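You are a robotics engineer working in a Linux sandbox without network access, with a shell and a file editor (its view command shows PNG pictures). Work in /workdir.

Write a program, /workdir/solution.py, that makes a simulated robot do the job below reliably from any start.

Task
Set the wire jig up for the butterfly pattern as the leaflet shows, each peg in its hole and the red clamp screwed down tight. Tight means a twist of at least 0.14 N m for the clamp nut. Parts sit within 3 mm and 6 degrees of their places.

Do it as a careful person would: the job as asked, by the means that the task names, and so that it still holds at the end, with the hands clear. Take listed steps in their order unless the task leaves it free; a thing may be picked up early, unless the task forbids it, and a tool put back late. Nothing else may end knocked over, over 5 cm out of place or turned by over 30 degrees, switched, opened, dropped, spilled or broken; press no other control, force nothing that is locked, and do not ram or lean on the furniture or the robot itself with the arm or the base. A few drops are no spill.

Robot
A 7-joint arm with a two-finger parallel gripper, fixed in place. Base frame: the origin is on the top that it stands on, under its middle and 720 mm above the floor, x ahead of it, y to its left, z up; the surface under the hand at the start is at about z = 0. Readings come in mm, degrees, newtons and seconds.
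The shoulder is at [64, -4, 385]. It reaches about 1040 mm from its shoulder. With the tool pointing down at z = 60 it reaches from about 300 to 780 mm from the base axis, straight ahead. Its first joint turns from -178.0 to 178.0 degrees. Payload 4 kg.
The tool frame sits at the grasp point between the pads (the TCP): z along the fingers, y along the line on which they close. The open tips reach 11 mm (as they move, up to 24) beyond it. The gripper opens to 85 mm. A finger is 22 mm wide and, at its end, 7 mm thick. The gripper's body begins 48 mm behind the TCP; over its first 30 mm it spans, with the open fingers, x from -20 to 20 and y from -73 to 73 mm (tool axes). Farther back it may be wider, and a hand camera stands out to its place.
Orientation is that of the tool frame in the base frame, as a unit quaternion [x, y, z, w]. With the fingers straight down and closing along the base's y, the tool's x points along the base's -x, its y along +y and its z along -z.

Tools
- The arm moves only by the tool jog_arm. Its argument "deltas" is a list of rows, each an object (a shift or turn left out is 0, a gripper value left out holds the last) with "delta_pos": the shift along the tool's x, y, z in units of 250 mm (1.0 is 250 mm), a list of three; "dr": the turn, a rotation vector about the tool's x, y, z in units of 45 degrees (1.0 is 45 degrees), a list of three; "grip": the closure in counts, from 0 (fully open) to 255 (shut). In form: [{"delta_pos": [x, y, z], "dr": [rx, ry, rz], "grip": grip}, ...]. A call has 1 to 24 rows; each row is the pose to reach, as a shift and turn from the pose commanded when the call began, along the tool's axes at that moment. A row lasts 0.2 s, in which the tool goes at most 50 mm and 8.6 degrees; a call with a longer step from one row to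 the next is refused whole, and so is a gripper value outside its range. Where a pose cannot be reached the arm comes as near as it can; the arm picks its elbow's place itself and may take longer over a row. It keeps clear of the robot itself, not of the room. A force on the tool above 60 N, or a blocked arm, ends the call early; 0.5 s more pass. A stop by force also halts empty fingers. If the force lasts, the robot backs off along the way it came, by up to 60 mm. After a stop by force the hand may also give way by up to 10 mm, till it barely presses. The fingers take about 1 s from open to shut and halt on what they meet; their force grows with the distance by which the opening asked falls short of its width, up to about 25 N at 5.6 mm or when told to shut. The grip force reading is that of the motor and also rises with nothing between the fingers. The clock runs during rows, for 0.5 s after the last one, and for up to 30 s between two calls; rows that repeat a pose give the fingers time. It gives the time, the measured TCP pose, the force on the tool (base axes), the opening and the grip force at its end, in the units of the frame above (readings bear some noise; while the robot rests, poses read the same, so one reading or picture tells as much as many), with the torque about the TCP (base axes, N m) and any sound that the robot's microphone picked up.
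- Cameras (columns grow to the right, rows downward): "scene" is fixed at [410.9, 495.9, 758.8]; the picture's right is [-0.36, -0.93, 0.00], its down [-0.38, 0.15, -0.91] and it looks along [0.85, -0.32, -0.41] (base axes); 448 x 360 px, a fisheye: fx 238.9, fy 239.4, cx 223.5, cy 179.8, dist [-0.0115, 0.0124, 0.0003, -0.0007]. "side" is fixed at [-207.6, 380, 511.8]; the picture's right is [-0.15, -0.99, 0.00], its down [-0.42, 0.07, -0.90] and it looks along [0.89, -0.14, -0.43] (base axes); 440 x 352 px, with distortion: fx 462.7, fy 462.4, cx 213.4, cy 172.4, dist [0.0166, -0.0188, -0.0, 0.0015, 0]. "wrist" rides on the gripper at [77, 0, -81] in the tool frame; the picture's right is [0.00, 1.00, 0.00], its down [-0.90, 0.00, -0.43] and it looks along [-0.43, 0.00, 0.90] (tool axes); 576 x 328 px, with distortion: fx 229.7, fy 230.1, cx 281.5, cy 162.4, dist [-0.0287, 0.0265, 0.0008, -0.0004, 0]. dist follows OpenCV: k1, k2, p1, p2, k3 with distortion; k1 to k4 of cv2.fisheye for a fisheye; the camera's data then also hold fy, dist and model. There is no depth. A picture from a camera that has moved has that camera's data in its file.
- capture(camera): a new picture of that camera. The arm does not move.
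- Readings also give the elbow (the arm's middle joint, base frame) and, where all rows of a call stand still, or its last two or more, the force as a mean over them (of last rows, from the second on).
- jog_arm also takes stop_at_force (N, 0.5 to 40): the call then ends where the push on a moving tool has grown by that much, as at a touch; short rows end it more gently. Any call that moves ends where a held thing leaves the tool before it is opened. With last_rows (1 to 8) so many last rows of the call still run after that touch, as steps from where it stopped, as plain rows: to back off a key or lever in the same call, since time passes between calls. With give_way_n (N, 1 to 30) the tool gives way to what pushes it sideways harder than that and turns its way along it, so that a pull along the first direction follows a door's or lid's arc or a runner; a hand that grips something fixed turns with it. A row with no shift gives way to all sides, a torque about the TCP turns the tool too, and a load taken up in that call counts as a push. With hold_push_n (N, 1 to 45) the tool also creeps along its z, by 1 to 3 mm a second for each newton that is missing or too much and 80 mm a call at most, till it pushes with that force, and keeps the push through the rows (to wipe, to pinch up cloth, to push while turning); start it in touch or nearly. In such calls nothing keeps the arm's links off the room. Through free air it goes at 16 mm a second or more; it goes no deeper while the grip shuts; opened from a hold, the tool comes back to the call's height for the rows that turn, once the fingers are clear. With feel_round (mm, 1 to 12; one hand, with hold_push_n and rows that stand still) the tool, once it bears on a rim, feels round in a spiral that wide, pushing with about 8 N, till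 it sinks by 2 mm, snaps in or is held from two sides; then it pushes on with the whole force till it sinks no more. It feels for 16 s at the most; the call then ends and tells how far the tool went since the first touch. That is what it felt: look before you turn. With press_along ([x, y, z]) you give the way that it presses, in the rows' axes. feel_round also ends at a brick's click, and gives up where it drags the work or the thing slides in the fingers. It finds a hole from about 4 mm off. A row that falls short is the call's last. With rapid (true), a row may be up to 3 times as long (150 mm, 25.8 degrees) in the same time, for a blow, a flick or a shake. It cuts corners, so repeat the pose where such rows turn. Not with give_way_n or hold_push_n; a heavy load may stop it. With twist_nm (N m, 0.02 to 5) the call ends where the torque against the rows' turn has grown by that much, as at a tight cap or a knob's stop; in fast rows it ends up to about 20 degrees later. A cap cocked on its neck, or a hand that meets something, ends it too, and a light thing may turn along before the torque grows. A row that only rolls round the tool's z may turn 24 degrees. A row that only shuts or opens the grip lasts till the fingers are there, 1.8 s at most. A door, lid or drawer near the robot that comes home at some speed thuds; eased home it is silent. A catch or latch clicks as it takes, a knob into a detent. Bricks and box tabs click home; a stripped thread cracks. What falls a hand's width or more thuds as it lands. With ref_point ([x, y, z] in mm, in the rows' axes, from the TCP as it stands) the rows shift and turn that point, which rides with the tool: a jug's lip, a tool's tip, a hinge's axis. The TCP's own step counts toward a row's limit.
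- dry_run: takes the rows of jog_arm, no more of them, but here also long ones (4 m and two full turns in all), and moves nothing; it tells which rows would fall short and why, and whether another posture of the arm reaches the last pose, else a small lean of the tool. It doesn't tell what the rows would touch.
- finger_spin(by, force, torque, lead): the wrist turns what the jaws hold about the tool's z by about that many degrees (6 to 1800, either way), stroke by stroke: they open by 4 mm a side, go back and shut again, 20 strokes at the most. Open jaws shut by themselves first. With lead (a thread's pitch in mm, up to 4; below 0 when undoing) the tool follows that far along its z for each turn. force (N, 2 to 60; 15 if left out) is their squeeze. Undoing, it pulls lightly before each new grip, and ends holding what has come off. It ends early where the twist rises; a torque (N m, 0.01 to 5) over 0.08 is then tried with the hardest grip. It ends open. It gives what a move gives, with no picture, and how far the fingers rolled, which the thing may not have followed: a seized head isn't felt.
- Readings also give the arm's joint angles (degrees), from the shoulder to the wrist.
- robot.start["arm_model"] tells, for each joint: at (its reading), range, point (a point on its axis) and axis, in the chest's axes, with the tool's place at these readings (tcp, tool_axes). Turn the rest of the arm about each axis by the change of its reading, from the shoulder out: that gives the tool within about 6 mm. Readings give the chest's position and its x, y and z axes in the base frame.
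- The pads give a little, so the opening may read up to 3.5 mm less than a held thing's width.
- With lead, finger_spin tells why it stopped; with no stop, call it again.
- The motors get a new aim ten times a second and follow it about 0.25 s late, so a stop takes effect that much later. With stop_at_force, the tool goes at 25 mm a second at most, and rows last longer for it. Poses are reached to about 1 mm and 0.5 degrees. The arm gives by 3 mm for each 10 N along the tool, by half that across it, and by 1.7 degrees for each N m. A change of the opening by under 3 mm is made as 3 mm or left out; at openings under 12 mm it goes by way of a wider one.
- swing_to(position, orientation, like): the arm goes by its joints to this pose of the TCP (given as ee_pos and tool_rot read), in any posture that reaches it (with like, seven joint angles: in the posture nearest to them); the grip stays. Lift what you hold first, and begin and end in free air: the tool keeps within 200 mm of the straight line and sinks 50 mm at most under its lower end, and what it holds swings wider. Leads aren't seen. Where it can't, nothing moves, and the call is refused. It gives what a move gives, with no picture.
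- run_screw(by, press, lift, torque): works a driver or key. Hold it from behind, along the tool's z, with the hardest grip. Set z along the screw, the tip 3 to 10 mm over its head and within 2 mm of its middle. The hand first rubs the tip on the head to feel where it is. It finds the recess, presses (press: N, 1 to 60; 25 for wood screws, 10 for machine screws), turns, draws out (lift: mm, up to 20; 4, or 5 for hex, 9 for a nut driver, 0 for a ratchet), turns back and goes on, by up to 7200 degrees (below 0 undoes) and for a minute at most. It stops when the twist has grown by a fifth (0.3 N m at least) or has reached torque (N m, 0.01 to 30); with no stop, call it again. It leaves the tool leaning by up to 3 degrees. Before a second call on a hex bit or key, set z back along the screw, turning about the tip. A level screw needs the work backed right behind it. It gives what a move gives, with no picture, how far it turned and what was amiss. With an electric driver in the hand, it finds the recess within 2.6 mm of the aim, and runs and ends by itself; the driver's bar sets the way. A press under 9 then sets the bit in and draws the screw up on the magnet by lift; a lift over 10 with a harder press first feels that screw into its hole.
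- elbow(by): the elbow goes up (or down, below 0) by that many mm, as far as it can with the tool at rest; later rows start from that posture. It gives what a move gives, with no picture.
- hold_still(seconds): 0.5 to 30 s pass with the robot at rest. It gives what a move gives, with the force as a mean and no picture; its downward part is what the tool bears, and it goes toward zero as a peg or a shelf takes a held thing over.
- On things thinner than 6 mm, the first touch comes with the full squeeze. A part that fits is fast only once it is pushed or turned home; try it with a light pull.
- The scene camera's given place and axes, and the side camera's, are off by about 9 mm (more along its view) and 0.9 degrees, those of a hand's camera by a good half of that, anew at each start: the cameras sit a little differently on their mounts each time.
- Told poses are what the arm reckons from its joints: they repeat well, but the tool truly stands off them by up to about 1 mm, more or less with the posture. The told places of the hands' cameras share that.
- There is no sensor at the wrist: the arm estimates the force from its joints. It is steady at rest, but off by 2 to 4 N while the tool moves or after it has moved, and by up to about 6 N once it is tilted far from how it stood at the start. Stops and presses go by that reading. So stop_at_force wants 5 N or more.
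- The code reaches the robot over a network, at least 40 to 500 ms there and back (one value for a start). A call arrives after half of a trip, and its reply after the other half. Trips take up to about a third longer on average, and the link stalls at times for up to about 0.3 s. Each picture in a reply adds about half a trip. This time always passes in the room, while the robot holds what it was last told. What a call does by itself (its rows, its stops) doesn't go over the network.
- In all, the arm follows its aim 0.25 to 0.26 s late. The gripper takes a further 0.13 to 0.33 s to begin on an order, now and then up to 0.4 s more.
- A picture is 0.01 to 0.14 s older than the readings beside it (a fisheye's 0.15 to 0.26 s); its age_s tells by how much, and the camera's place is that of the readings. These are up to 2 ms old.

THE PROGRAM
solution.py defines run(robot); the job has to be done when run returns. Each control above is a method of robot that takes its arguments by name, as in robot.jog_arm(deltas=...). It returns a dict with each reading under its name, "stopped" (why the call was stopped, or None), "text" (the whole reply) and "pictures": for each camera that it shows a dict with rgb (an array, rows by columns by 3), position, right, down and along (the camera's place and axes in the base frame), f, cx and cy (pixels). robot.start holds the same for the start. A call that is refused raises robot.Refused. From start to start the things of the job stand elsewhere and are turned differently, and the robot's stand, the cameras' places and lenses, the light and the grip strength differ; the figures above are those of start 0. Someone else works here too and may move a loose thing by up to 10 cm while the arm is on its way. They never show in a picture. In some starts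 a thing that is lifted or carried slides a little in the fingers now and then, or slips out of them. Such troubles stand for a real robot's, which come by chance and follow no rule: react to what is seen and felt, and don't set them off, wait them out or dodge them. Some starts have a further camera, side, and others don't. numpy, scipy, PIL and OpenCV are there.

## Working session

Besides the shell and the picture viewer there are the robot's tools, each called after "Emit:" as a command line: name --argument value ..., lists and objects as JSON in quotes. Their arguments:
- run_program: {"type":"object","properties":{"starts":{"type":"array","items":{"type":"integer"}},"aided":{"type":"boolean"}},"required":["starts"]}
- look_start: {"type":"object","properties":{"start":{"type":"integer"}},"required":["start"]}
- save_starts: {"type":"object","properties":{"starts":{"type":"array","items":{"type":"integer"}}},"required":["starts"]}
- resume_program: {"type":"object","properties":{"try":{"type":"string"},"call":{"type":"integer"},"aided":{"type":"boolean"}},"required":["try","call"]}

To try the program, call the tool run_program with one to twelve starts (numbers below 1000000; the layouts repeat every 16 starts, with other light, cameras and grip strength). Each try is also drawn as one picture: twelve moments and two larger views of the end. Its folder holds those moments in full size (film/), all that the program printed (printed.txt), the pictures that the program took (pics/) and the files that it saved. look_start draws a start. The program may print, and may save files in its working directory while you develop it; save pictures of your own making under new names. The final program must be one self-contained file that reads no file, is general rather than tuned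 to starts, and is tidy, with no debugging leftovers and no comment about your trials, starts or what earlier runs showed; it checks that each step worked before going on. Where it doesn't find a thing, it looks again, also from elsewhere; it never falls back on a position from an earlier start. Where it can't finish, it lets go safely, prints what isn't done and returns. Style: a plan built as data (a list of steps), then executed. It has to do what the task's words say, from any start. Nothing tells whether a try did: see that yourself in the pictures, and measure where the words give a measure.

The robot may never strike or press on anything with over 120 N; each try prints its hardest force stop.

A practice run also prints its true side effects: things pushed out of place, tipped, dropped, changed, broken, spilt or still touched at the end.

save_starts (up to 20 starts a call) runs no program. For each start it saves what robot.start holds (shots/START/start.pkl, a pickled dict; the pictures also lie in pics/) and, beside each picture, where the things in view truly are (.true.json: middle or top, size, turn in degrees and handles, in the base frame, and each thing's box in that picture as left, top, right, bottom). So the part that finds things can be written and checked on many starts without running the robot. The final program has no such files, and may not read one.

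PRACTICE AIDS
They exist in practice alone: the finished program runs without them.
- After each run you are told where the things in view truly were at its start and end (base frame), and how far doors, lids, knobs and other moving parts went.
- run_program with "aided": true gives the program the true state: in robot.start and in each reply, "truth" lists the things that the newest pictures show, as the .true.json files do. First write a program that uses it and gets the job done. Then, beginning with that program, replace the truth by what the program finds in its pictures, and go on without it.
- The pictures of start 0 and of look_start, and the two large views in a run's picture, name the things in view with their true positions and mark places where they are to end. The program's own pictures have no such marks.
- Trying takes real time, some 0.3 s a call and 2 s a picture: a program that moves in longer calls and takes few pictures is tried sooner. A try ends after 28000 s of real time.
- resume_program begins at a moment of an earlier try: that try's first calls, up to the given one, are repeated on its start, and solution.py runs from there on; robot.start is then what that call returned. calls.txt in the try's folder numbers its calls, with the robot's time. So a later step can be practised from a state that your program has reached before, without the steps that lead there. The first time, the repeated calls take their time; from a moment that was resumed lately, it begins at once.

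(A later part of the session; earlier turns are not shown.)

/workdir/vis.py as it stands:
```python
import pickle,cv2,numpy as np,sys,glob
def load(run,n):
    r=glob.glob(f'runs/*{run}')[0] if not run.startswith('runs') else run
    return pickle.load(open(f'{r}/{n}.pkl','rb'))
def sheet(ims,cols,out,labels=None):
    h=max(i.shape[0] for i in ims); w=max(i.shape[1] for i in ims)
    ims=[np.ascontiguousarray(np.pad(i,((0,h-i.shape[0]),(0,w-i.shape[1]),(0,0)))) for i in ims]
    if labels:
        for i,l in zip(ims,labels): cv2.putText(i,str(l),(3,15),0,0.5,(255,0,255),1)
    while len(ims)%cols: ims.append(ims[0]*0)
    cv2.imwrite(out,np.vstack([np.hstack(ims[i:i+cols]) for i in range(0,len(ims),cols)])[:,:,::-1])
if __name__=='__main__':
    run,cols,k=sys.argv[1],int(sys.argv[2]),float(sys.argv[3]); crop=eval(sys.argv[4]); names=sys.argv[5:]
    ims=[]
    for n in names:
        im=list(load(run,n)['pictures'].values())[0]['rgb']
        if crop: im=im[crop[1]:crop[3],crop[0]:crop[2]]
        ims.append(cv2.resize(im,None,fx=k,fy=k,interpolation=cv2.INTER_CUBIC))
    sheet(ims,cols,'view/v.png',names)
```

```bash
cd /workdir; for s in 1 5; do echo == $s; grep -v -e 'MOVED' -e '^STOPPED stopped in row [0-9]*: *$' -e 'it sank' -e '^  pull' -e '^  up ' -e '^  carry' -e '^\[(' runs/009_start$s/printed.txt | cut -c1-150 | sed 's/ {}//' | awk 'NR<16 || /JOB 1[123]/ {f=1} NR==16{f=0} f' | head -60; done; grep -h STOPPED runs/009*/printed.txt | sed 's/row [0-9]*//' | sort | uniq -c
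```

```text
== 1
turned t 10.6 cmd [450. 130. 390.] pos [449.8, 129.7, 390.5] F [1.2, 0.9, -1.0] T [-0.13, 0.33, 0.04] w 85.1 0.1 j [37.7, 15.6, 25.6, 92.3, -7.1, 73.7
cal t 28.4 cmd [495.6 159.  152.7] pos [495.2, 158.9, 153.0] F [0.8, 2.0, -0.8] T [-0.2, 0.27, 0.06] w 85.1 0.0 j [41.9, 54.6, 45.6, 86.9, -39.4, 72.0
JOB 0 [655. 140.] 28 [424. 129.]
  shut   t35 pos [655.0, 140.7, 66.9] w 27.9 gf 30.6 | large peg [-0.3  0.8 24.9] yaw 180.0 tilt 0
  over   t40 pos [423.8, 129.3, 85.6] w 27.9 gf 31.0 | large peg [ 0.   0.3 24.6] yaw -174.0 tilt 0
  in     t43 pos [423.9, 129.5, 68.9] w 27.9 gf 30.8 | large peg [-0.1  0.4 24.9] yaw -174.0 tilt 0
   TRUE large peg [424.0, 129.0, 44.0] -174.0 0 [28.0, 60.0]
JOB 1 [255. 140.] 28 [544. 129.]
  shut   t60 pos [255.2, 139.1, 66.9] w 27.9 gf 30.5 | large peg [ 0.6  0.7 24.9] yaw -179.0 tilt 0
  over   t66 pos [544.0, 129.6, 85.2] w 27.9 gf 31.1 | large peg [ 0.7  0.9 24.2] yaw 160.0 tilt 0
  in     t68 pos [543.7, 129.5, 68.7] w 27.9 gf 30.7 | large peg [ 0.1  0.7 24.7] yaw 160.0 tilt 0
   TRUE large peg [544.0, 129.0, 44.0] 160.0 0 [28.0, 60.0]
JOB 2 [713. 140.] 18 [484. 149.]
  shut   t77 pos [713.3, 140.1, 65.8] w 18.0 gf 30.7 | medium peg [-0.5  1.  23.8] yaw -180.0 tilt 0
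  over   t83 pos [484.5, 148.7, 85.7] w 18.0 gf 30.8 | medium peg [-0.6  0.5 23.7] yaw -173.0 tilt 0
JOB 11 [313. 256.] 12 [404. 169.]
  shut   t279 pos [312.8, 255.9, 65.9] w 12.1 gf 31.0 | small peg [ 0.2  0.  23.9] yaw 180.0 tilt 0
  over   t284 pos [403.9, 168.4, 85.0] w 12.1 gf 31.0 | small peg [-0.1  0.4 24. ] yaw 161.0 tilt 0
  in     t286 pos [403.7, 168.7, 79.9] w 12.1 gf 30.6 | small peg [-0.   0.8 23.9] yaw 161.0 tilt 0
  felt   t292 pos [401.3, 167.2, 67.6] w 12.1 gf 31.1 | small peg [ 0.3  0.2 23.6] yaw 160.0 tilt 1
    [-2.9, -2.1, -12.0]
   TRUE small peg [402.0, 167.0, 44.0] 160.0 0 [28.0, 60.0]
JOB 12 [684.  68.] 18.1 [484. 240.]
  shut   t302 pos [684.6, 68.2, 55.7] w 18.0 gf 30.6 | wire clamp [-0.6  0.2 21.7] yaw 180.0 tilt 0
STOPPED stopped in row 1: the held thing left the tool; the commanded pose is now the measured one
clock: 304.3
ee_pos: [684.5, 68.3, 103.9]
tool_rot: [1.0, 0.0, 0.0, 0.0]
ft_force: [0.4, 1.7, 0.4]
torque: [-0.31, 0.16, -0.04]
grip_width: 0.0
gripper_force: 24.8
joint angles: [-9.6, 67.1, -38.6, 62.2, 40.2, 63.0, -28.7]
elbow: [439.1, -71.0, 551.9]
joints allow a turn about the tool's z of: [190.0, -210.0]
chest position: [0.1, 0.1, 384.8]
chest axes: [[1.0, 0.0, 0.0], [0.0, 1.0, 0.0], [0.0, 0.0, 1.0]]
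stopped in row 1: the held thing left the tool; the commanded pose is now the measured one
JOB 13 [284.  68.] 22 [484. 240.]
  shut   t317 pos [284.5, 69.0, 55.1] w 22.0 gf 31.0 | clamp nut [-0.5 -0.  21.1] yaw -180.0 tilt 0
STOPPED stopped in row 1: the arm was blocked (upper arm on something outside); the commanded pose is now the measured
clock: 319.8
ee_pos: [279.0, 74.1, 84.7]
tool_rot: [1.0, 0.008, -0.004, -0.001]
ft_force: [1.2, 1.0, -0.6]
torque: [-0.21, 0.35, -0.02]
grip_width: 22.0
gripper_force: 31.0
joint angles: [-26.8, 76.1, -76.1, 145.1, 92.8, 70.4, -116.2]
elbow: [418.9, -192.9, 492.0]
joints allow a turn about the tool's z of: [60.0, -290.0]
the upper arm leant on something, up to 57 N
chest position: [0.1, -0.0, 384.8]
chest axes: [[1.0, -0.0001, 0.0], [0.0001, 1.0, 0.0], [0.0, 0.0, 1.0]]
hardest press of base, trunk or arm so far: 50 N
stops so far: 1
stopped in row 1: the arm was blocked (upper arm on something outside); the commanded pose is now the measured one
STOPPED stopped in row 3: the arm was blocked (upper arm on something outside); the commanded pose is now the measured
== 5
turned t 9.3 cmd [450. 130. 390.] pos [450.2, 130.2, 390.0] F [0.6, -0.5, 0.3] T [0.03, 0.12, -0.03] w 85.0 0.1 j [54.2, 18.7, 49.1, 92.9, -14.5, 75.2
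cal t 25.2 cmd [545.6 209.  152.7] pos [545.2, 208.6, 152.5] F [-0.3, -0.3, 0.3] T [-0.08, 0.17, -0.08] w 85.0 0.0 j [43.0, 62.6, 50.8, 70.6, -45.4, 8
JOB 0 [705. 190.] 28 [474. 179.]
  shut   t30 pos [703.6, 190.1, 66.5] w 28.0 gf 34.1 | large peg [ 1.   1.5 24.5] yaw -178.0 tilt 0
  over   t35 pos [473.1, 178.8, 85.5] w 28.0 gf 34.2 | large peg [ 0.5  1.  24.5] yaw -171.0 tilt 0
  in     t37 pos [472.9, 179.1, 68.5] w 28.0 gf 33.8 | large peg [ 1.   0.4 24.5] yaw -171.0 tilt 0
   TRUE large peg [474.0, 179.0, 44.0] -171.0 0 [28.0, 60.0]
JOB 1 [305. 190.] 28 [594. 179.]
  shut   t44 pos [305.3, 190.1, 67.0] w 28.0 gf 33.5 | large peg [-0.2  1.3 25. ] yaw -180.0 tilt 0
  over   t50 pos [594.0, 178.5, 85.5] w 28.0 gf 34.1 | large peg [-0.5  1.5 24.5] yaw 161.0 tilt 0
  in     t51 pos [594.5, 178.7, 80.5] w 28.0 gf 34.3 | large peg [-0.8  0.6 24.5] yaw 161.0 tilt 0
  felt   t69 pos [592.7, 177.1, 68.9] w 28.0 gf 34.1 | large peg [-0.6  1.1 24.9] yaw 163.0 tilt 1
    [-1.4, -2.4, 0.1]
   TRUE large peg [592.0, 176.0, 44.0] 163.0 0 [28.0, 60.0]
JOB 2 [763. 190.] 18 [534. 199.]
JOB 11 [363. 306.] 12 [454. 219.]
  shut   t261 pos [363.1, 306.2, 66.3] w 11.9 gf 33.5 | small peg [-0.3  1.5 24.3] yaw 180.0 tilt 0
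  over   t265 pos [453.9, 218.9, 85.3] w 11.9 gf 33.7 | small peg [-0.4  0.9 24.3] yaw 164.0 tilt 0
  in     t267 pos [454.2, 219.3, 80.2] w 11.9 gf 33.5 | small peg [ 0.5  0.7 24.2] yaw 164.0 tilt 0
  felt   t271 pos [451.7, 219.7, 68.2] w 11.9 gf 33.8 | small peg [-0.2  0.7 24.2] yaw 164.0 tilt 1
    [-2.8, 0.3, -11.9]
   TRUE small peg [452.0, 219.0, 44.0] 164.0 0 [28.0, 60.0]
JOB 12 [734. 118.] 18.1 [534. 290.]
  shut   t279 pos [734.1, 118.0, 54.0] w 17.8 gf 33.9 | wire clamp [ 0.  1. 20.] yaw -180.0 tilt 0
  over   t284 pos [534.1, 290.0, 91.7] w 17.8 gf 33.8 | wire clamp [ 0.9  1.  19.7] yaw -180.0 tilt 0
  in     t286 pos [533.9, 290.2, 85.2] w 17.8 gf 33.7 | wire clamp [ 0.1  1.2 20.2] yaw -180.0 tilt 0
  felt   t304 pos [532.0, 287.3, 65.1] w 17.8 gf 33.9 | wire clamp [ 0.8  0.8 19.1] yaw 180.0 tilt 2
    [-1.5, -2.4, 0.3]
   TRUE wire clamp [533.0, 287.0, 45.0] 180.0 0 [40.0, 50.0]
JOB 13 [334. 118.] 22 [534. 290.]
  shut   t312 pos [331.4, 114.0, 64.0] w 0.0 gf 24.1 | clamp nut [ 2.7 -3.  30. ] yaw 178.0 tilt 0
STOPPED stopped in row 3: the held thing left the tool; the commanded pose is now the measured one
clock: 313.4
ee_pos: [330.4, 108.7, 69.2]
tool_rot: [1.0, 0.002, -0.006, 0.009]
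ft_force: [0.8, 1.0, -2.2]
torque: [-0.12, 0.08, -0.04]
grip_width: 0.0
gripper_force: 26.6
joint angles: [27.0, 42.9, 6.2, 135.5, -51.8, 4.5, 29.5]
elbow: [317.9, 126.1, 692.2]
joints allow a turn about the tool's z of: [230.0, -280.0]
chest position: [0.1, -0.1, 384.9]
chest axes: [[1.0, 0.0, 0.0], [0.0, 1.0, 0.0], [0.0, 0.0, 1.0]]
stopped in row 3: the held thing left the tool; the commanded pose is now the measured one
     53 STOPPED stopped in : 
     37 STOPPED stopped in : it sank and bears again, or is held from two sides; the commanded pose is now the measured o
      2 STOPPED stopped in : the arm was blocked (upper arm on something outside); the commanded pose is now the measured
      2 STOPPED stopped in : the held thing left the tool; the commanded pose is now the measured one
```

```bash
cd /workdir; for s in 1 2 5 13; do echo == $s; python3 - <<EOF
import re
L=open('runs/009_start$s/printed.txt').read().split('JOB')[1:]
for j in L:
    o=[]
    for l in j.split('\n'):
        m=re.match(r'  (\w+) +t\d+ pos \[(.*?)\].*\| .*\[(.*)\] yaw \S+ tilt (\d+)',l)
        if m and m[1] in('shut','over','in','felt'): o.append(f"{m[1]} z{m[2].split()[-1]} [{' '.join(m[3].split())}] {m[4]}")
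    print(j.split()[0],' | '.join(o))
EOF
done
```

```text
== 1
0 shut z66.9 [-0.3 0.8 24.9] 0 | over z85.6 [0. 0.3 24.6] 0 | in z68.9 [-0.1 0.4 24.9] 0
1 shut z66.9 [0.6 0.7 24.9] 0 | over z85.2 [0.7 0.9 24.2] 0 | in z68.7 [0.1 0.7 24.7] 0
2 shut z65.8 [-0.5 1. 23.8] 0 | over z85.7 [-0.6 0.5 23.7] 0 | in z67.8 [-0.2 0.3 23.8] 0
3 shut z66.4 [0.7 0.9 24.4] 0 | over z85.6 [0.4 0.4 24.6] 0 | in z68.5 [-0.1 0.2 24.5] 0
4 shut z67.4 [-0.1 0.6 25.4] 1 | over z85.5 [0. -0.1 25.5] 1 | in z69.4 [0. 0.1 25.4] 1
5 shut z66.1 [0. -0.3 24.1] 0 | over z85.2 [0.4 0.3 24.2] 0 | in z80.1 [0.4 0.6 24.1] 0 | felt z68.5 [-0.1 0.9 24.5] 1
6 shut z62.6 [5.9 0.8 20.5] 0 | over z79.4 [7.2 0.8 22.3] 7 | in z78.3 [7. 0.6 22.2] 7 | felt z66.4 [7.8 0.6 22.3] 4
7 shut z66.7 [0.9 0.9 24.7] 1 | over z85.6 [1. 0.8 24.6] 1 | in z80.8 [0.9 0.3 24.8] 1 | felt z68.6 [0.8 0.8 24.6] 0
8 shut z67.6 [-0.2 0.6 25.6] 1 | over z85.5 [0.4 0.5 25.5] 0 | in z81.6 [0.3 1. 25.6] 0 | felt z69.4 [0.3 0.6 25.4] 1
9 shut z66.4 [-0. 0.7 24.4] 1 | over z85.0 [0.4 0.2 24.] 1 | in z80.4 [0.3 1. 24.4] 1 | felt z68.3 [-0.2 -0. 24.3] 0
10 shut z66.7 [0.1 0.3 24.7] 0 | over z85.3 [0.1 0. 24.3] 0 | in z80.9 [0.3 1.1 24.9] 0 | felt z68.9 [-0.2 0.6 24.9] 1
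11 shut z65.9 [0.2 0. 23.9] 0 | over z85.0 [-0.1 0.4 24.] 0 | in z79.9 [-0. 0.8 23.9] 0 | felt z67.6 [0.3 0.2 23.6] 1
12 shut z55.7 [-0.6 0.2 21.7] 0
13 shut z55.1 [-0.5 -0. 21.1] 0
== 2
0 shut z66.1 [0.2 -0.2 24.1] 0 | over z85.8 [0. -0.1 23.8] 0 | in z79.0 [0.4 0.2 24.] 0 | felt z68.1 [0.2 -0.8 24.1] 1
1 shut z63.0 [1.6 0.2 21.] 0 | over z82.8 [1.9 -0.3 20.8] 1 | in z77.2 [1.7 -0.5 21.2] 0 | felt z65.1 [1.3 -0.7 21.1] 1
2 shut z66.6 [0.2 -0.3 24.6] 0 | over z85.6 [-0.5 0.2 24.6] 0 | in z78.9 [-0.2 0.1 24.9] 0 | felt z68.6 [-0.2 -0.5 24.6] 0
3 shut z62.3 [4.9 0. 20.3] 1 | over z79.4 [4.7 -0. 19.4] 1 | in z76.0 [4.1 -0.1 20.] 1 | felt z64.4 [3.9 0.2 20.4] 1
4 shut z66.5 [0.2 -0.5 24.5] 0 | over z85.3 [0.1 -0.1 24.3] 0 | in z80.3 [0. -0.1 24.3] 0 | felt z68.5 [-0. -0.2 24.5] 2
5 shut z66.4 [0.3 -0. 24.4] 0 | over z85.6 [0.3 -0.6 24.6] 0 | in z80.4 [0.2 -0.2 24.4] 0 | felt z68.2 [0.2 -0.3 24.2] 1
6 shut z66.1 [-0.5 -0.7 24.1] 0 | over z85.4 [-1.1 -0.1 24.4] 0 | in z80.2 [-0.2 -0.4 24.2] 0 | felt z67.9 [-0.6 -0.2 23.9] 1
7 shut z66.0 [0.6 -0.3 24.] 0 | over z85.7 [0.5 -0.3 23.7] 0 | in z80.1 [0.3 -0.4 24.1] 0 | felt z68.1 [0.3 -0. 24.1] 2
8 shut z65.1 [0.2 -0.3 23.1] 0 | over z84.8 [0.7 -0.4 22.8] 0 | in z78.9 [0.5 -0.4 22.9] 0 | felt z67.0 [0.5 -0.8 23.] 1
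9 shut z66.8 [0.1 0.4 24.8] 0 | over z85.6 [0.2 -0.3 24.6] 0 | in z81.1 [-0.1 -0.3 25.1] 0 | felt z68.7 [-0.3 -0. 24.7] 1
10 shut z66.6 [-1.1 0. 24.6] 0 | over z85.6 [-0.7 -0.2 24.6] 0 | in z80.8 [-1.4 -0. 24.8] 0 | felt z68.5 [-0.5 -0.9 24.5] 1
11 shut z66.5 [-0.6 -0.1 24.5] 0 | over z85.1 [-0.7 0.1 24.1] 0 | in z80.6 [-0.7 0.1 24.6] 0 | felt z68.3 [-0.8 -0.2 24.3] 1
12 shut z54.3 [-0.4 -0.8 20.3] 0 | over z91.7 [0. -0.2 20.7] 0 | in z86.3 [-0.9 -0.1 20.3] 0 | felt z65.4 [-0.6 -0.1 20.4] 0
13 shut z54.0 [-0.1 -0.1 20.] 0 | over z92.6 [-0.3 -0.1 19.6] 0 | in z87.1 [-0.1 -0.3 20.1] 0 | felt z81.5 [-0.1 -0. 19.5] 0
== 5
0 shut z66.5 [1. 1.5 24.5] 0 | over z85.5 [0.5 1. 24.5] 0 | in z68.5 [1. 0.4 24.5] 0
1 shut z67.0 [-0.2 1.3 25.] 0 | over z85.5 [-0.5 1.5 24.5] 0 | in z80.5 [-0.8 0.6 24.5] 0 | felt z68.9 [-0.6 1.1 24.9] 1
2 shut z64.3 [0.1 1.1 22.4] 0 | over z82.7 [-0.2 0.4 21.8] 0 | in z78.4 [0.5 0.9 22.5] 0 | felt z66.3 [0.4 0.9 22.4] 0
3 shut z66.4 [1.1 1. 24.4] 1 | over z85.4 [0.7 1.5 24.4] 0 | in z80.2 [0.8 0.4 24.2] 0 | felt z68.2 [0.7 0.7 24.2] 0
4 shut z66.5 [-0.2 1.1 24.5] 0 | over z85.4 [-0. 1.3 24.4] 0 | in z80.3 [0.5 1.4 24.3] 0 | felt z68.3 [0.7 1.1 24.3] 1
5 shut z66.2 [-0. 0.5 24.2] 0 | over z85.4 [-0.7 1.3 24.4] 0 | in z80.0 [0.3 0.7 24.] 0 | felt z68.2 [0.2 1.4 24.2] 0
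6 shut z66.3 [-1.5 1.4 24.4] 0 | over z85.4 [-1.3 0.9 24.5] 1 | in z80.3 [-1.4 1.1 24.4] 1 | felt z67.9 [-1. 0.5 24.] 1
7 shut z66.8 [-0.1 1.3 24.8] 1 | over z85.7 [0. 1.3 24.7] 1 | in z80.9 [0.2 1.4 24.9] 0 | felt z68.8 [-0.3 0.4 24.8] 1
8 shut z65.2 [-0.9 1.2 23.2] 0 | over z84.9 [0.2 0.9 22.9] 0 | in z79.2 [0.4 0.8 23.2] 0 | felt z67.2 [-0. 1.2 23.2] 2
9 shut z67.0 [0.8 0.2 25.] 0 | over z85.6 [0.5 0.9 24.6] 0 | in z80.7 [1.2 0.7 24.7] 0 | felt z68.7 [0.6 1. 24.7] 0
10 shut z65.2 [-1.2 1.2 23.5] 0 | over z84.8 [0.1 1.2 23.4] 0 | in z79.3 [-0.9 1. 23.6] 0 | felt z67.2 [-0.5 0.8 23.7] 1
11 shut z66.3 [-0.3 1.5 24.3] 0 | over z85.3 [-0.4 0.9 24.3] 0 | in z80.2 [0.5 0.7 24.2] 0 | felt z68.2 [-0.2 0.7 24.2] 1
12 shut z54.0 [0. 1. 20.] 0 | over z91.7 [0.9 1. 19.7] 0 | in z85.2 [0.1 1.2 20.2] 0 | felt z65.1 [0.8 0.8 19.1] 2
13 shut z64.0 [2.7 -3. 30.] 0
== 13
0 shut z66.5 [0.2 0.3 24.5] 0 | over z85.2 [0.3 0.5 24.2] 0 | in z68.6 [-0.1 -0.4 24.6] 0
1 shut z66.6 [-0.4 0.8 24.6] 0 | over z85.8 [-0.5 -0.1 24.8] 0 | in z68.4 [-0.2 0.4 24.4] 0
2 shut z66.0 [0.2 -0.4 24.] 0 | over z85.9 [0. -0. 23.9] 0 | in z68.0 [-0. 0.2 24.] 0
3 shut z66.3 [-0. -0.3 24.3] 0 | over z85.3 [0.2 0.4 24.3] 0 | in z68.5 [-0.1 0.3 24.5] 0
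4 shut z66.7 [0.7 -0.5 24.7] 0 | over z85.2 [0.8 -0. 24.2] 0 | in z78.9 [0.3 -0.1 24.9] 0 | felt z68.4 [0.3 0.1 24.4] 2
5 shut z63.8 [9.1 0.5 21.6] 0 | over z79.3 [9.1 0.4 22.1] 0 | in z77.6 [9.3 0.4 21.4] 0 | felt z65.8 [8.6 -0.2 21.7] 1
6 shut z66.2 [-0.8 0.2 24.2] 0 | over z85.6 [-1.4 0.1 24.6] 0 | in z80.2 [-0.5 0.5 24.3] 0 | felt z67.8 [-1. 0.6 23.8] 0
7 shut z66.4 [-0.5 0.1 24.4] 0 | over z85.2 [-0.1 -0.5 24.2] 0 | in z80.4 [0.2 -0.3 24.4] 0 | felt z67.9 [-0. 0. 23.9] 0
8 shut z66.9 [-0.2 -0.3 24.9] 0 | over z85.0 [-0.4 0.6 29.] 1 | in z84.8 [-1.2 -0.4 28.8] 4 | felt z71.5 [-0.8 0.2 27.5] 1
9 shut z66.4 [0.9 0.1 24.4] 0 | over z85.1 [0.3 0.3 24.1] 0 | in z80.2 [0.5 0.5 24.2] 2 | felt z68.4 [0.5 0.2 24.4] 1
10 shut z66.8 [-0.9 0.1 25.] 0 | over z85.2 [-1. 0.2 24.4] 0 | in z80.7 [-0.6 0.4 24.9] 0 | felt z68.5 [-1.1 -0.1 24.7] 1
11 shut z66.4 [0.1 -0.5 24.4] 0 | over z85.1 [0.6 0.2 26.1] 0 | in z82.6 [0.2 0.6 26.6] 1 | felt z70.1 [-0.1 -0.3 26.1] 1
12 shut z54.8 [0.1 -0.4 20.8] 0 | over z92.1 [0.2 -0.5 20.1] 0 | in z86.4 [-0.2 -0.3 20.4] 0 | felt z65.6 [0.5 -0.3 20.6] 0
13 shut z54.1 [0.6 0.4 20.1] 0 | over z92.2 [0.5 0. 20.2] 0 | in z87.3 [0.3 0.1 20.3] 0 | felt z81.8 [1.3 0.2 19.8] 0
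```

```bash
cd /workdir; python3 - <<'EOF'
from vis import *
import os
for s in (1,2,5,13):
    print('==',s)
    for i in range(14):
        o=''
        for n in ('a','e'):
            if os.path.exists(f'runs/009_start{s}/{n}{i}.pkl'):
                st=load(f'runs/009_start{s}',f'{n}{i}')['state']
                o+=f" {n}{i} t{st['clock']:.0f} {np.round(st['ee_pos']).astype(int)} j{np.round(st['joint angles']).astype(int)} el{np.round(st['elbow']).astype(int)} |"
        print(' '.join(o.split()))
EOF
```

```text
== 1
a0 t31 [655 140 114] j[ 32 63 41 69 -42 62 26] el[383 193 573] | e0 t40 [424 129 86] j[ 42 46 32 120 -52 29 49] el[293 200 673] |
a1 t50 [255 139 115] j[ 35 33 0 145 -10 2 12] el[250 126 739] | e1 t66 [544 130 85] j[-13 62 -49 94 58 52 -44] el[420 -90 584] |
a2 t73 [713 140 114] j[ -3 74 -50 48 50 74 -21] el[462 -28 505] | e2 t83 [484 149 86] j[-10 59 -48 105 60 47 -51] el[411 -71 607] |
a3 t90 [313 139 114] j[ -4 45 -46 135 73 33 -74] el[353 -29 686] | e3 t100 [484 188 86] j[ -6 60 -49 102 61 49 -50] el[421 -43 597] |
a4 t107 [655 196 115] j[ -2 70 -51 62 52 69 -27] el[454 -19 533] | e4 t116 [524 208 86] j[ -3 63 -49 93 58 53 -44] el[432 -30 580] |
a5 t124 [255 197 114] j[ 10 46 -49 137 76 34 -77] el[356 46 680] | e5 t133 [444 208 85] j[ -2 59 -50 108 64 47 -55] el[418 -22 606] |
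a6 t159 [707 195 105] j[ 3 76 -48 44 48 75 -19] el[466 17 494] | e6 t169 [498 105 79] j[-14 58 -45 104 58 46 -49] el[404 -94 609] |
a7 t184 [312 197 114] j[ 5 46 -47 130 69 35 -68] el[362 17 678] | e7 t193 [464 108 86] j[-13 54 -43 112 60 39 -53] el[389 -85 633] |
a8 t208 [655 256 116] j[ 6 71 -48 56 49 70 -24] el[455 34 527] | e8 t216 [523 168 86] j[ -6 60 -44 96 55 48 -43] el[418 -46 601] |
a9 t229 [255 256 114] j[ 20 47 -47 129 68 35 -66] el[348 95 677] | e9 t238 [444 169 85] j[ -3 54 -41 111 58 39 -51] el[396 -26 637] |
a10 t252 [713 256 114] j[ 11 77 -45 34 45 78 -14] el[463 72 483] | e10 t261 [564 169 85] j[ -5 62 -42 88 50 51 -37] el[426 -37 589] |
a11 t276 [313 256 114] j[ 15 47 -44 122 60 36 -58] el[357 72 675] | e11 t284 [404 168 85] j[ 1 50 -36 118 59 32 -55] el[380 -1 659] |
a12 t298 [684 68 104] j[-10 67 -40 62 42 63 -29] el[440 -75 550] |
a13 t314 [285 69 103] j[ -19 50 -52 145 91 37 -112] el[ 358 -109 661] |
== 2
a0 t28 [655 190 114] j[ 34 64 39 65 -39 63 23] el[376 209 568] | e0 t37 [424 179 86] j[ 46 47 30 116 -46 30 43] el[278 219 671] |
a1 t63 [256 186 110] j[ 54 34 13 140 -48 9 49] el[207 190 731] | e1 t72 [545 175 83] j[ 39 55 32 94 -39 43 32] el[332 214 624] |
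a2 t86 [713 190 114] j[ 27 70 35 45 -34 72 14] el[417 174 525] | e2 t94 [484 198 86] j[ 43 50 28 103 -39 36 34] el[302 219 651] |
a3 t119 [311 187 109] j[ 50 37 18 132 -40 17 40] el[228 188 722] | e3 t127 [481 236 79] j[ 46 52 26 100 -35 37 30] el[297 233 643] |
a4 t140 [655 248 113] j[ 36 65 33 59 -33 64 18] el[373 218 561] | e4 t147 [524 259 85] j[ 46 55 28 90 -34 44 27] el[307 243 623] |
a5 t161 [255 247 114] j[ 62 35 14 132 -33 16 34] el[179 213 728] | e5 t169 [444 258 86] j[ 50 49 25 104 -35 34 31] el[271 241 657] |
a6 t183 [713 248 114] j[ 28 73 30 37 -30 75 11] el[417 187 506] | e6 t191 [504 159 85] j[ 36 50 27 102 -36 36 32] el[325 189 651] |
a7 t205 [313 248 114] j[ 58 38 19 125 -32 22 32] el[202 217 716] | e7 t212 [464 159 86] j[ 38 47 24 110 -36 30 33] el[310 184 669] |
a8 t226 [655 306 114] j[ 37 68 29 50 -28 68 13] el[375 231 542] | e8 t235 [524 219 85] j[ 41 53 26 93 -32 41 27] el[321 216 634] |
a9 t248 [255 306 116] j[ 68 38 15 123 -26 22 26] el[161 238 717] | e9 t256 [444 219 86] j[ 44 48 22 108 -33 31 30] el[288 213 668] |
a10 t269 [713 306 114] j[ 32 73 28 36 -28 71 10] el[405 208 507] | e10 t277 [563 218 86] j[ 38 54 24 90 -32 39 26] el[335 204 629] |
a11 t289 [313 306 115] j[ 62 40 17 117 -26 26 24] el[190 238 707] | e11 t296 [404 219 85] j[ 45 45 18 115 -32 25 30] el[275 208 681] |
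a12 t310 [684 118 103] j[ 24 64 32 62 -33 62 8] el[411 149 563] | e12 t318 [484 290 92] j[ 52 54 30 93 -36 44 -5] el[273 266 632] |
a13 t332 [284 118 102] j[ 29 36 2 143 -48 2 20] el[277 116 726] | e13 t340 [484 290 93] j[ 52 53 29 93 -35 43 -6] el[275 262 635] |
== 5
a0 t27 [704 190 114] j[ 32 71 48 49 -47 74 20] el[404 205 515] | e0 t35 [473 179 86] j[ 51 54 43 107 -54 42 47] el[281 261 630] |
a1 t42 [305 189 115] j[ 64 39 36 134 -60 25 60] el[184 235 711] | e1 t50 [594 178 86] j[ 42 63 45 82 -50 56 35] el[345 245 575] |
a2 t74 [762 187 112] j[ 26 75 44 37 -44 73 14] el[429 173 490] | e2 t82 [533 195 83] j[ 46 55 38 100 -51 38 42] el[305 243 626] |
a3 t95 [363 190 114] j[ 56 41 34 124 -48 29 48] el[220 226 702] | e3 t102 [534 239 85] j[ 49 58 38 90 -44 48 34] el[301 264 607] |
a4 t114 [705 248 114] j[ 32 73 40 41 -39 75 14] el[405 208 507] | e4 t121 [574 259 85] j[ 46 61 37 79 -41 54 28] el[323 261 583] |
a5 t135 [304 248 114] j[ 65 39 27 126 -44 24 43] el[178 237 712] | e5 t143 [494 259 85] j[ 51 55 34 96 -42 44 34] el[281 265 626] |
a6 t156 [760 247 115] j[ 30 73 38 39 -40 67 14] el[415 193 502] | e6 t165 [552 158 85] j[ 36 51 30 103 -50 30 43] el[329 191 645] |
a7 t176 [364 248 115] j[ 60 42 29 118 -40 31 38] el[208 240 697] | e7 t183 [515 159 86] j[ 40 52 33 100 -42 40 36] el[322 210 638] |
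a8 t195 [704 306 114] j[ 34 74 36 36 -35 74 12] el[398 223 499] | e8 t204 [574 219 85] j[ 41 58 33 86 -40 46 30] el[332 231 608] |
a9 t217 [304 306 115] j[ 68 41 24 118 -34 28 33] el[167 254 703] | e9 t224 [493 219 86] j[ 46 52 30 100 -39 39 33] el[297 235 641] |
a10 t237 [760 305 114] j[ 33 74 35 38 -37 63 13] el[404 214 501] | e10 t245 [610 217 85] j[ 37 55 27 91 -44 32 35] el[340 205 622] |
a11 t258 [363 306 114] j[ 63 44 26 110 -33 33 31] el[199 257 688] | e11 t265 [454 219 85] j[ 46 49 26 107 -38 33 34] el[285 225 660] |
a12 t276 [733 118 101] j[ 21 72 36 44 -37 72 5] el[438 137 511] | e12 t284 [534 290 92] j[ 51 58 36 84 -40 51 -2] el[293 275 602] |
a13 t309 [330 108 103] j[ 36 37 19 135 -47 14 25] el[270 148 718] |
== 13
a0 t32 [705 140 115] j[ 20 65 21 53 -21 65 11] el[422 125 559] | e0 t42 [474 129 85] j[ 28 46 15 110 -25 27 23] el[332 135 676] |
a1 t51 [305 141 114] j[ 35 34 7 138 -24 10 24] el[255 131 734] | e1 t62 [593 129 86] j[ 25 55 20 85 -24 44 18] el[376 141 624] |
a2 t72 [762 140 114] j[ 17 72 21 36 -22 72 8] el[447 109 510] | e2 t83 [533 149 86] j[ 28 49 16 100 -24 31 21] el[346 144 658] |
a3 t92 [364 140 114] j[ 32 36 11 128 -22 17 22] el[272 129 725] | e3 t102 [534 189 85] j[ 32 52 16 94 -21 38 18] el[345 168 645] |
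a4 t111 [705 198 114] j[ 23 68 19 47 -19 68 8] el[420 149 544] | e4 t123 [574 209 85] j[ 31 55 17 83 -20 44 16] el[360 175 622] |
a5 t150 [300 192 111] j[ 44 36 7 132 -16 15 16] el[240 167 727] | e5 t161 [488 202 79] j[ 35 50 14 100 -20 34 17] el[329 179 655] |
a6 t176 [762 198 113] j[ 21 72 19 37 -19 68 7] el[437 135 514] | e6 t187 [553 109 86] j[ 21 49 13 101 -22 27 19] el[359 107 661] |
a7 t202 [363 198 114] j[ 40 37 9 123 -16 20 16] el[260 159 719] | e7 t212 [514 108 85] j[ 22 48 13 103 -19 31 17] el[353 113 665] |
a8 t226 [705 256 115] j[ 26 70 15 39 -14 72 6] el[420 167 525] | e8 t237 [574 169 85] j[ 26 54 13 87 -16 41 13] el[369 143 632] |
a9 t254 [305 256 115] j[ 50 37 5 124 -10 20 10] el[228 189 721] | e9 t264 [494 169 85] j[ 28 48 11 103 -16 31 14] el[338 143 667] |
a10 t277 [760 256 115] j[ 23 71 13 38 -14 63 6] el[428 153 519] | e10 t287 [611 168 85] j[ 23 53 10 90 -17 29 14] el[372 124 638] |
a11 t302 [363 256 114] j[ 45 39 6 116 -10 25 9] el[254 184 710] | e11 t312 [453 169 85] j[ 29 45 8 111 -14 25 13] el[325 139 680] |
a12 t326 [734 67 103] j[ 11 69 15 46 -16 67 1] el[447 67 537] | e12 t336 [534 240 92] j[ 35 52 15 89 -18 41 -12] el[336 189 641] |
a13 t352 [334 68 102] j[ 16 36 3 138 -18 6 4] el[301 62 724] | e13 t362 [533 240 92] j[ 36 52 15 89 -19 41 -12] el[334 191 641] |
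```

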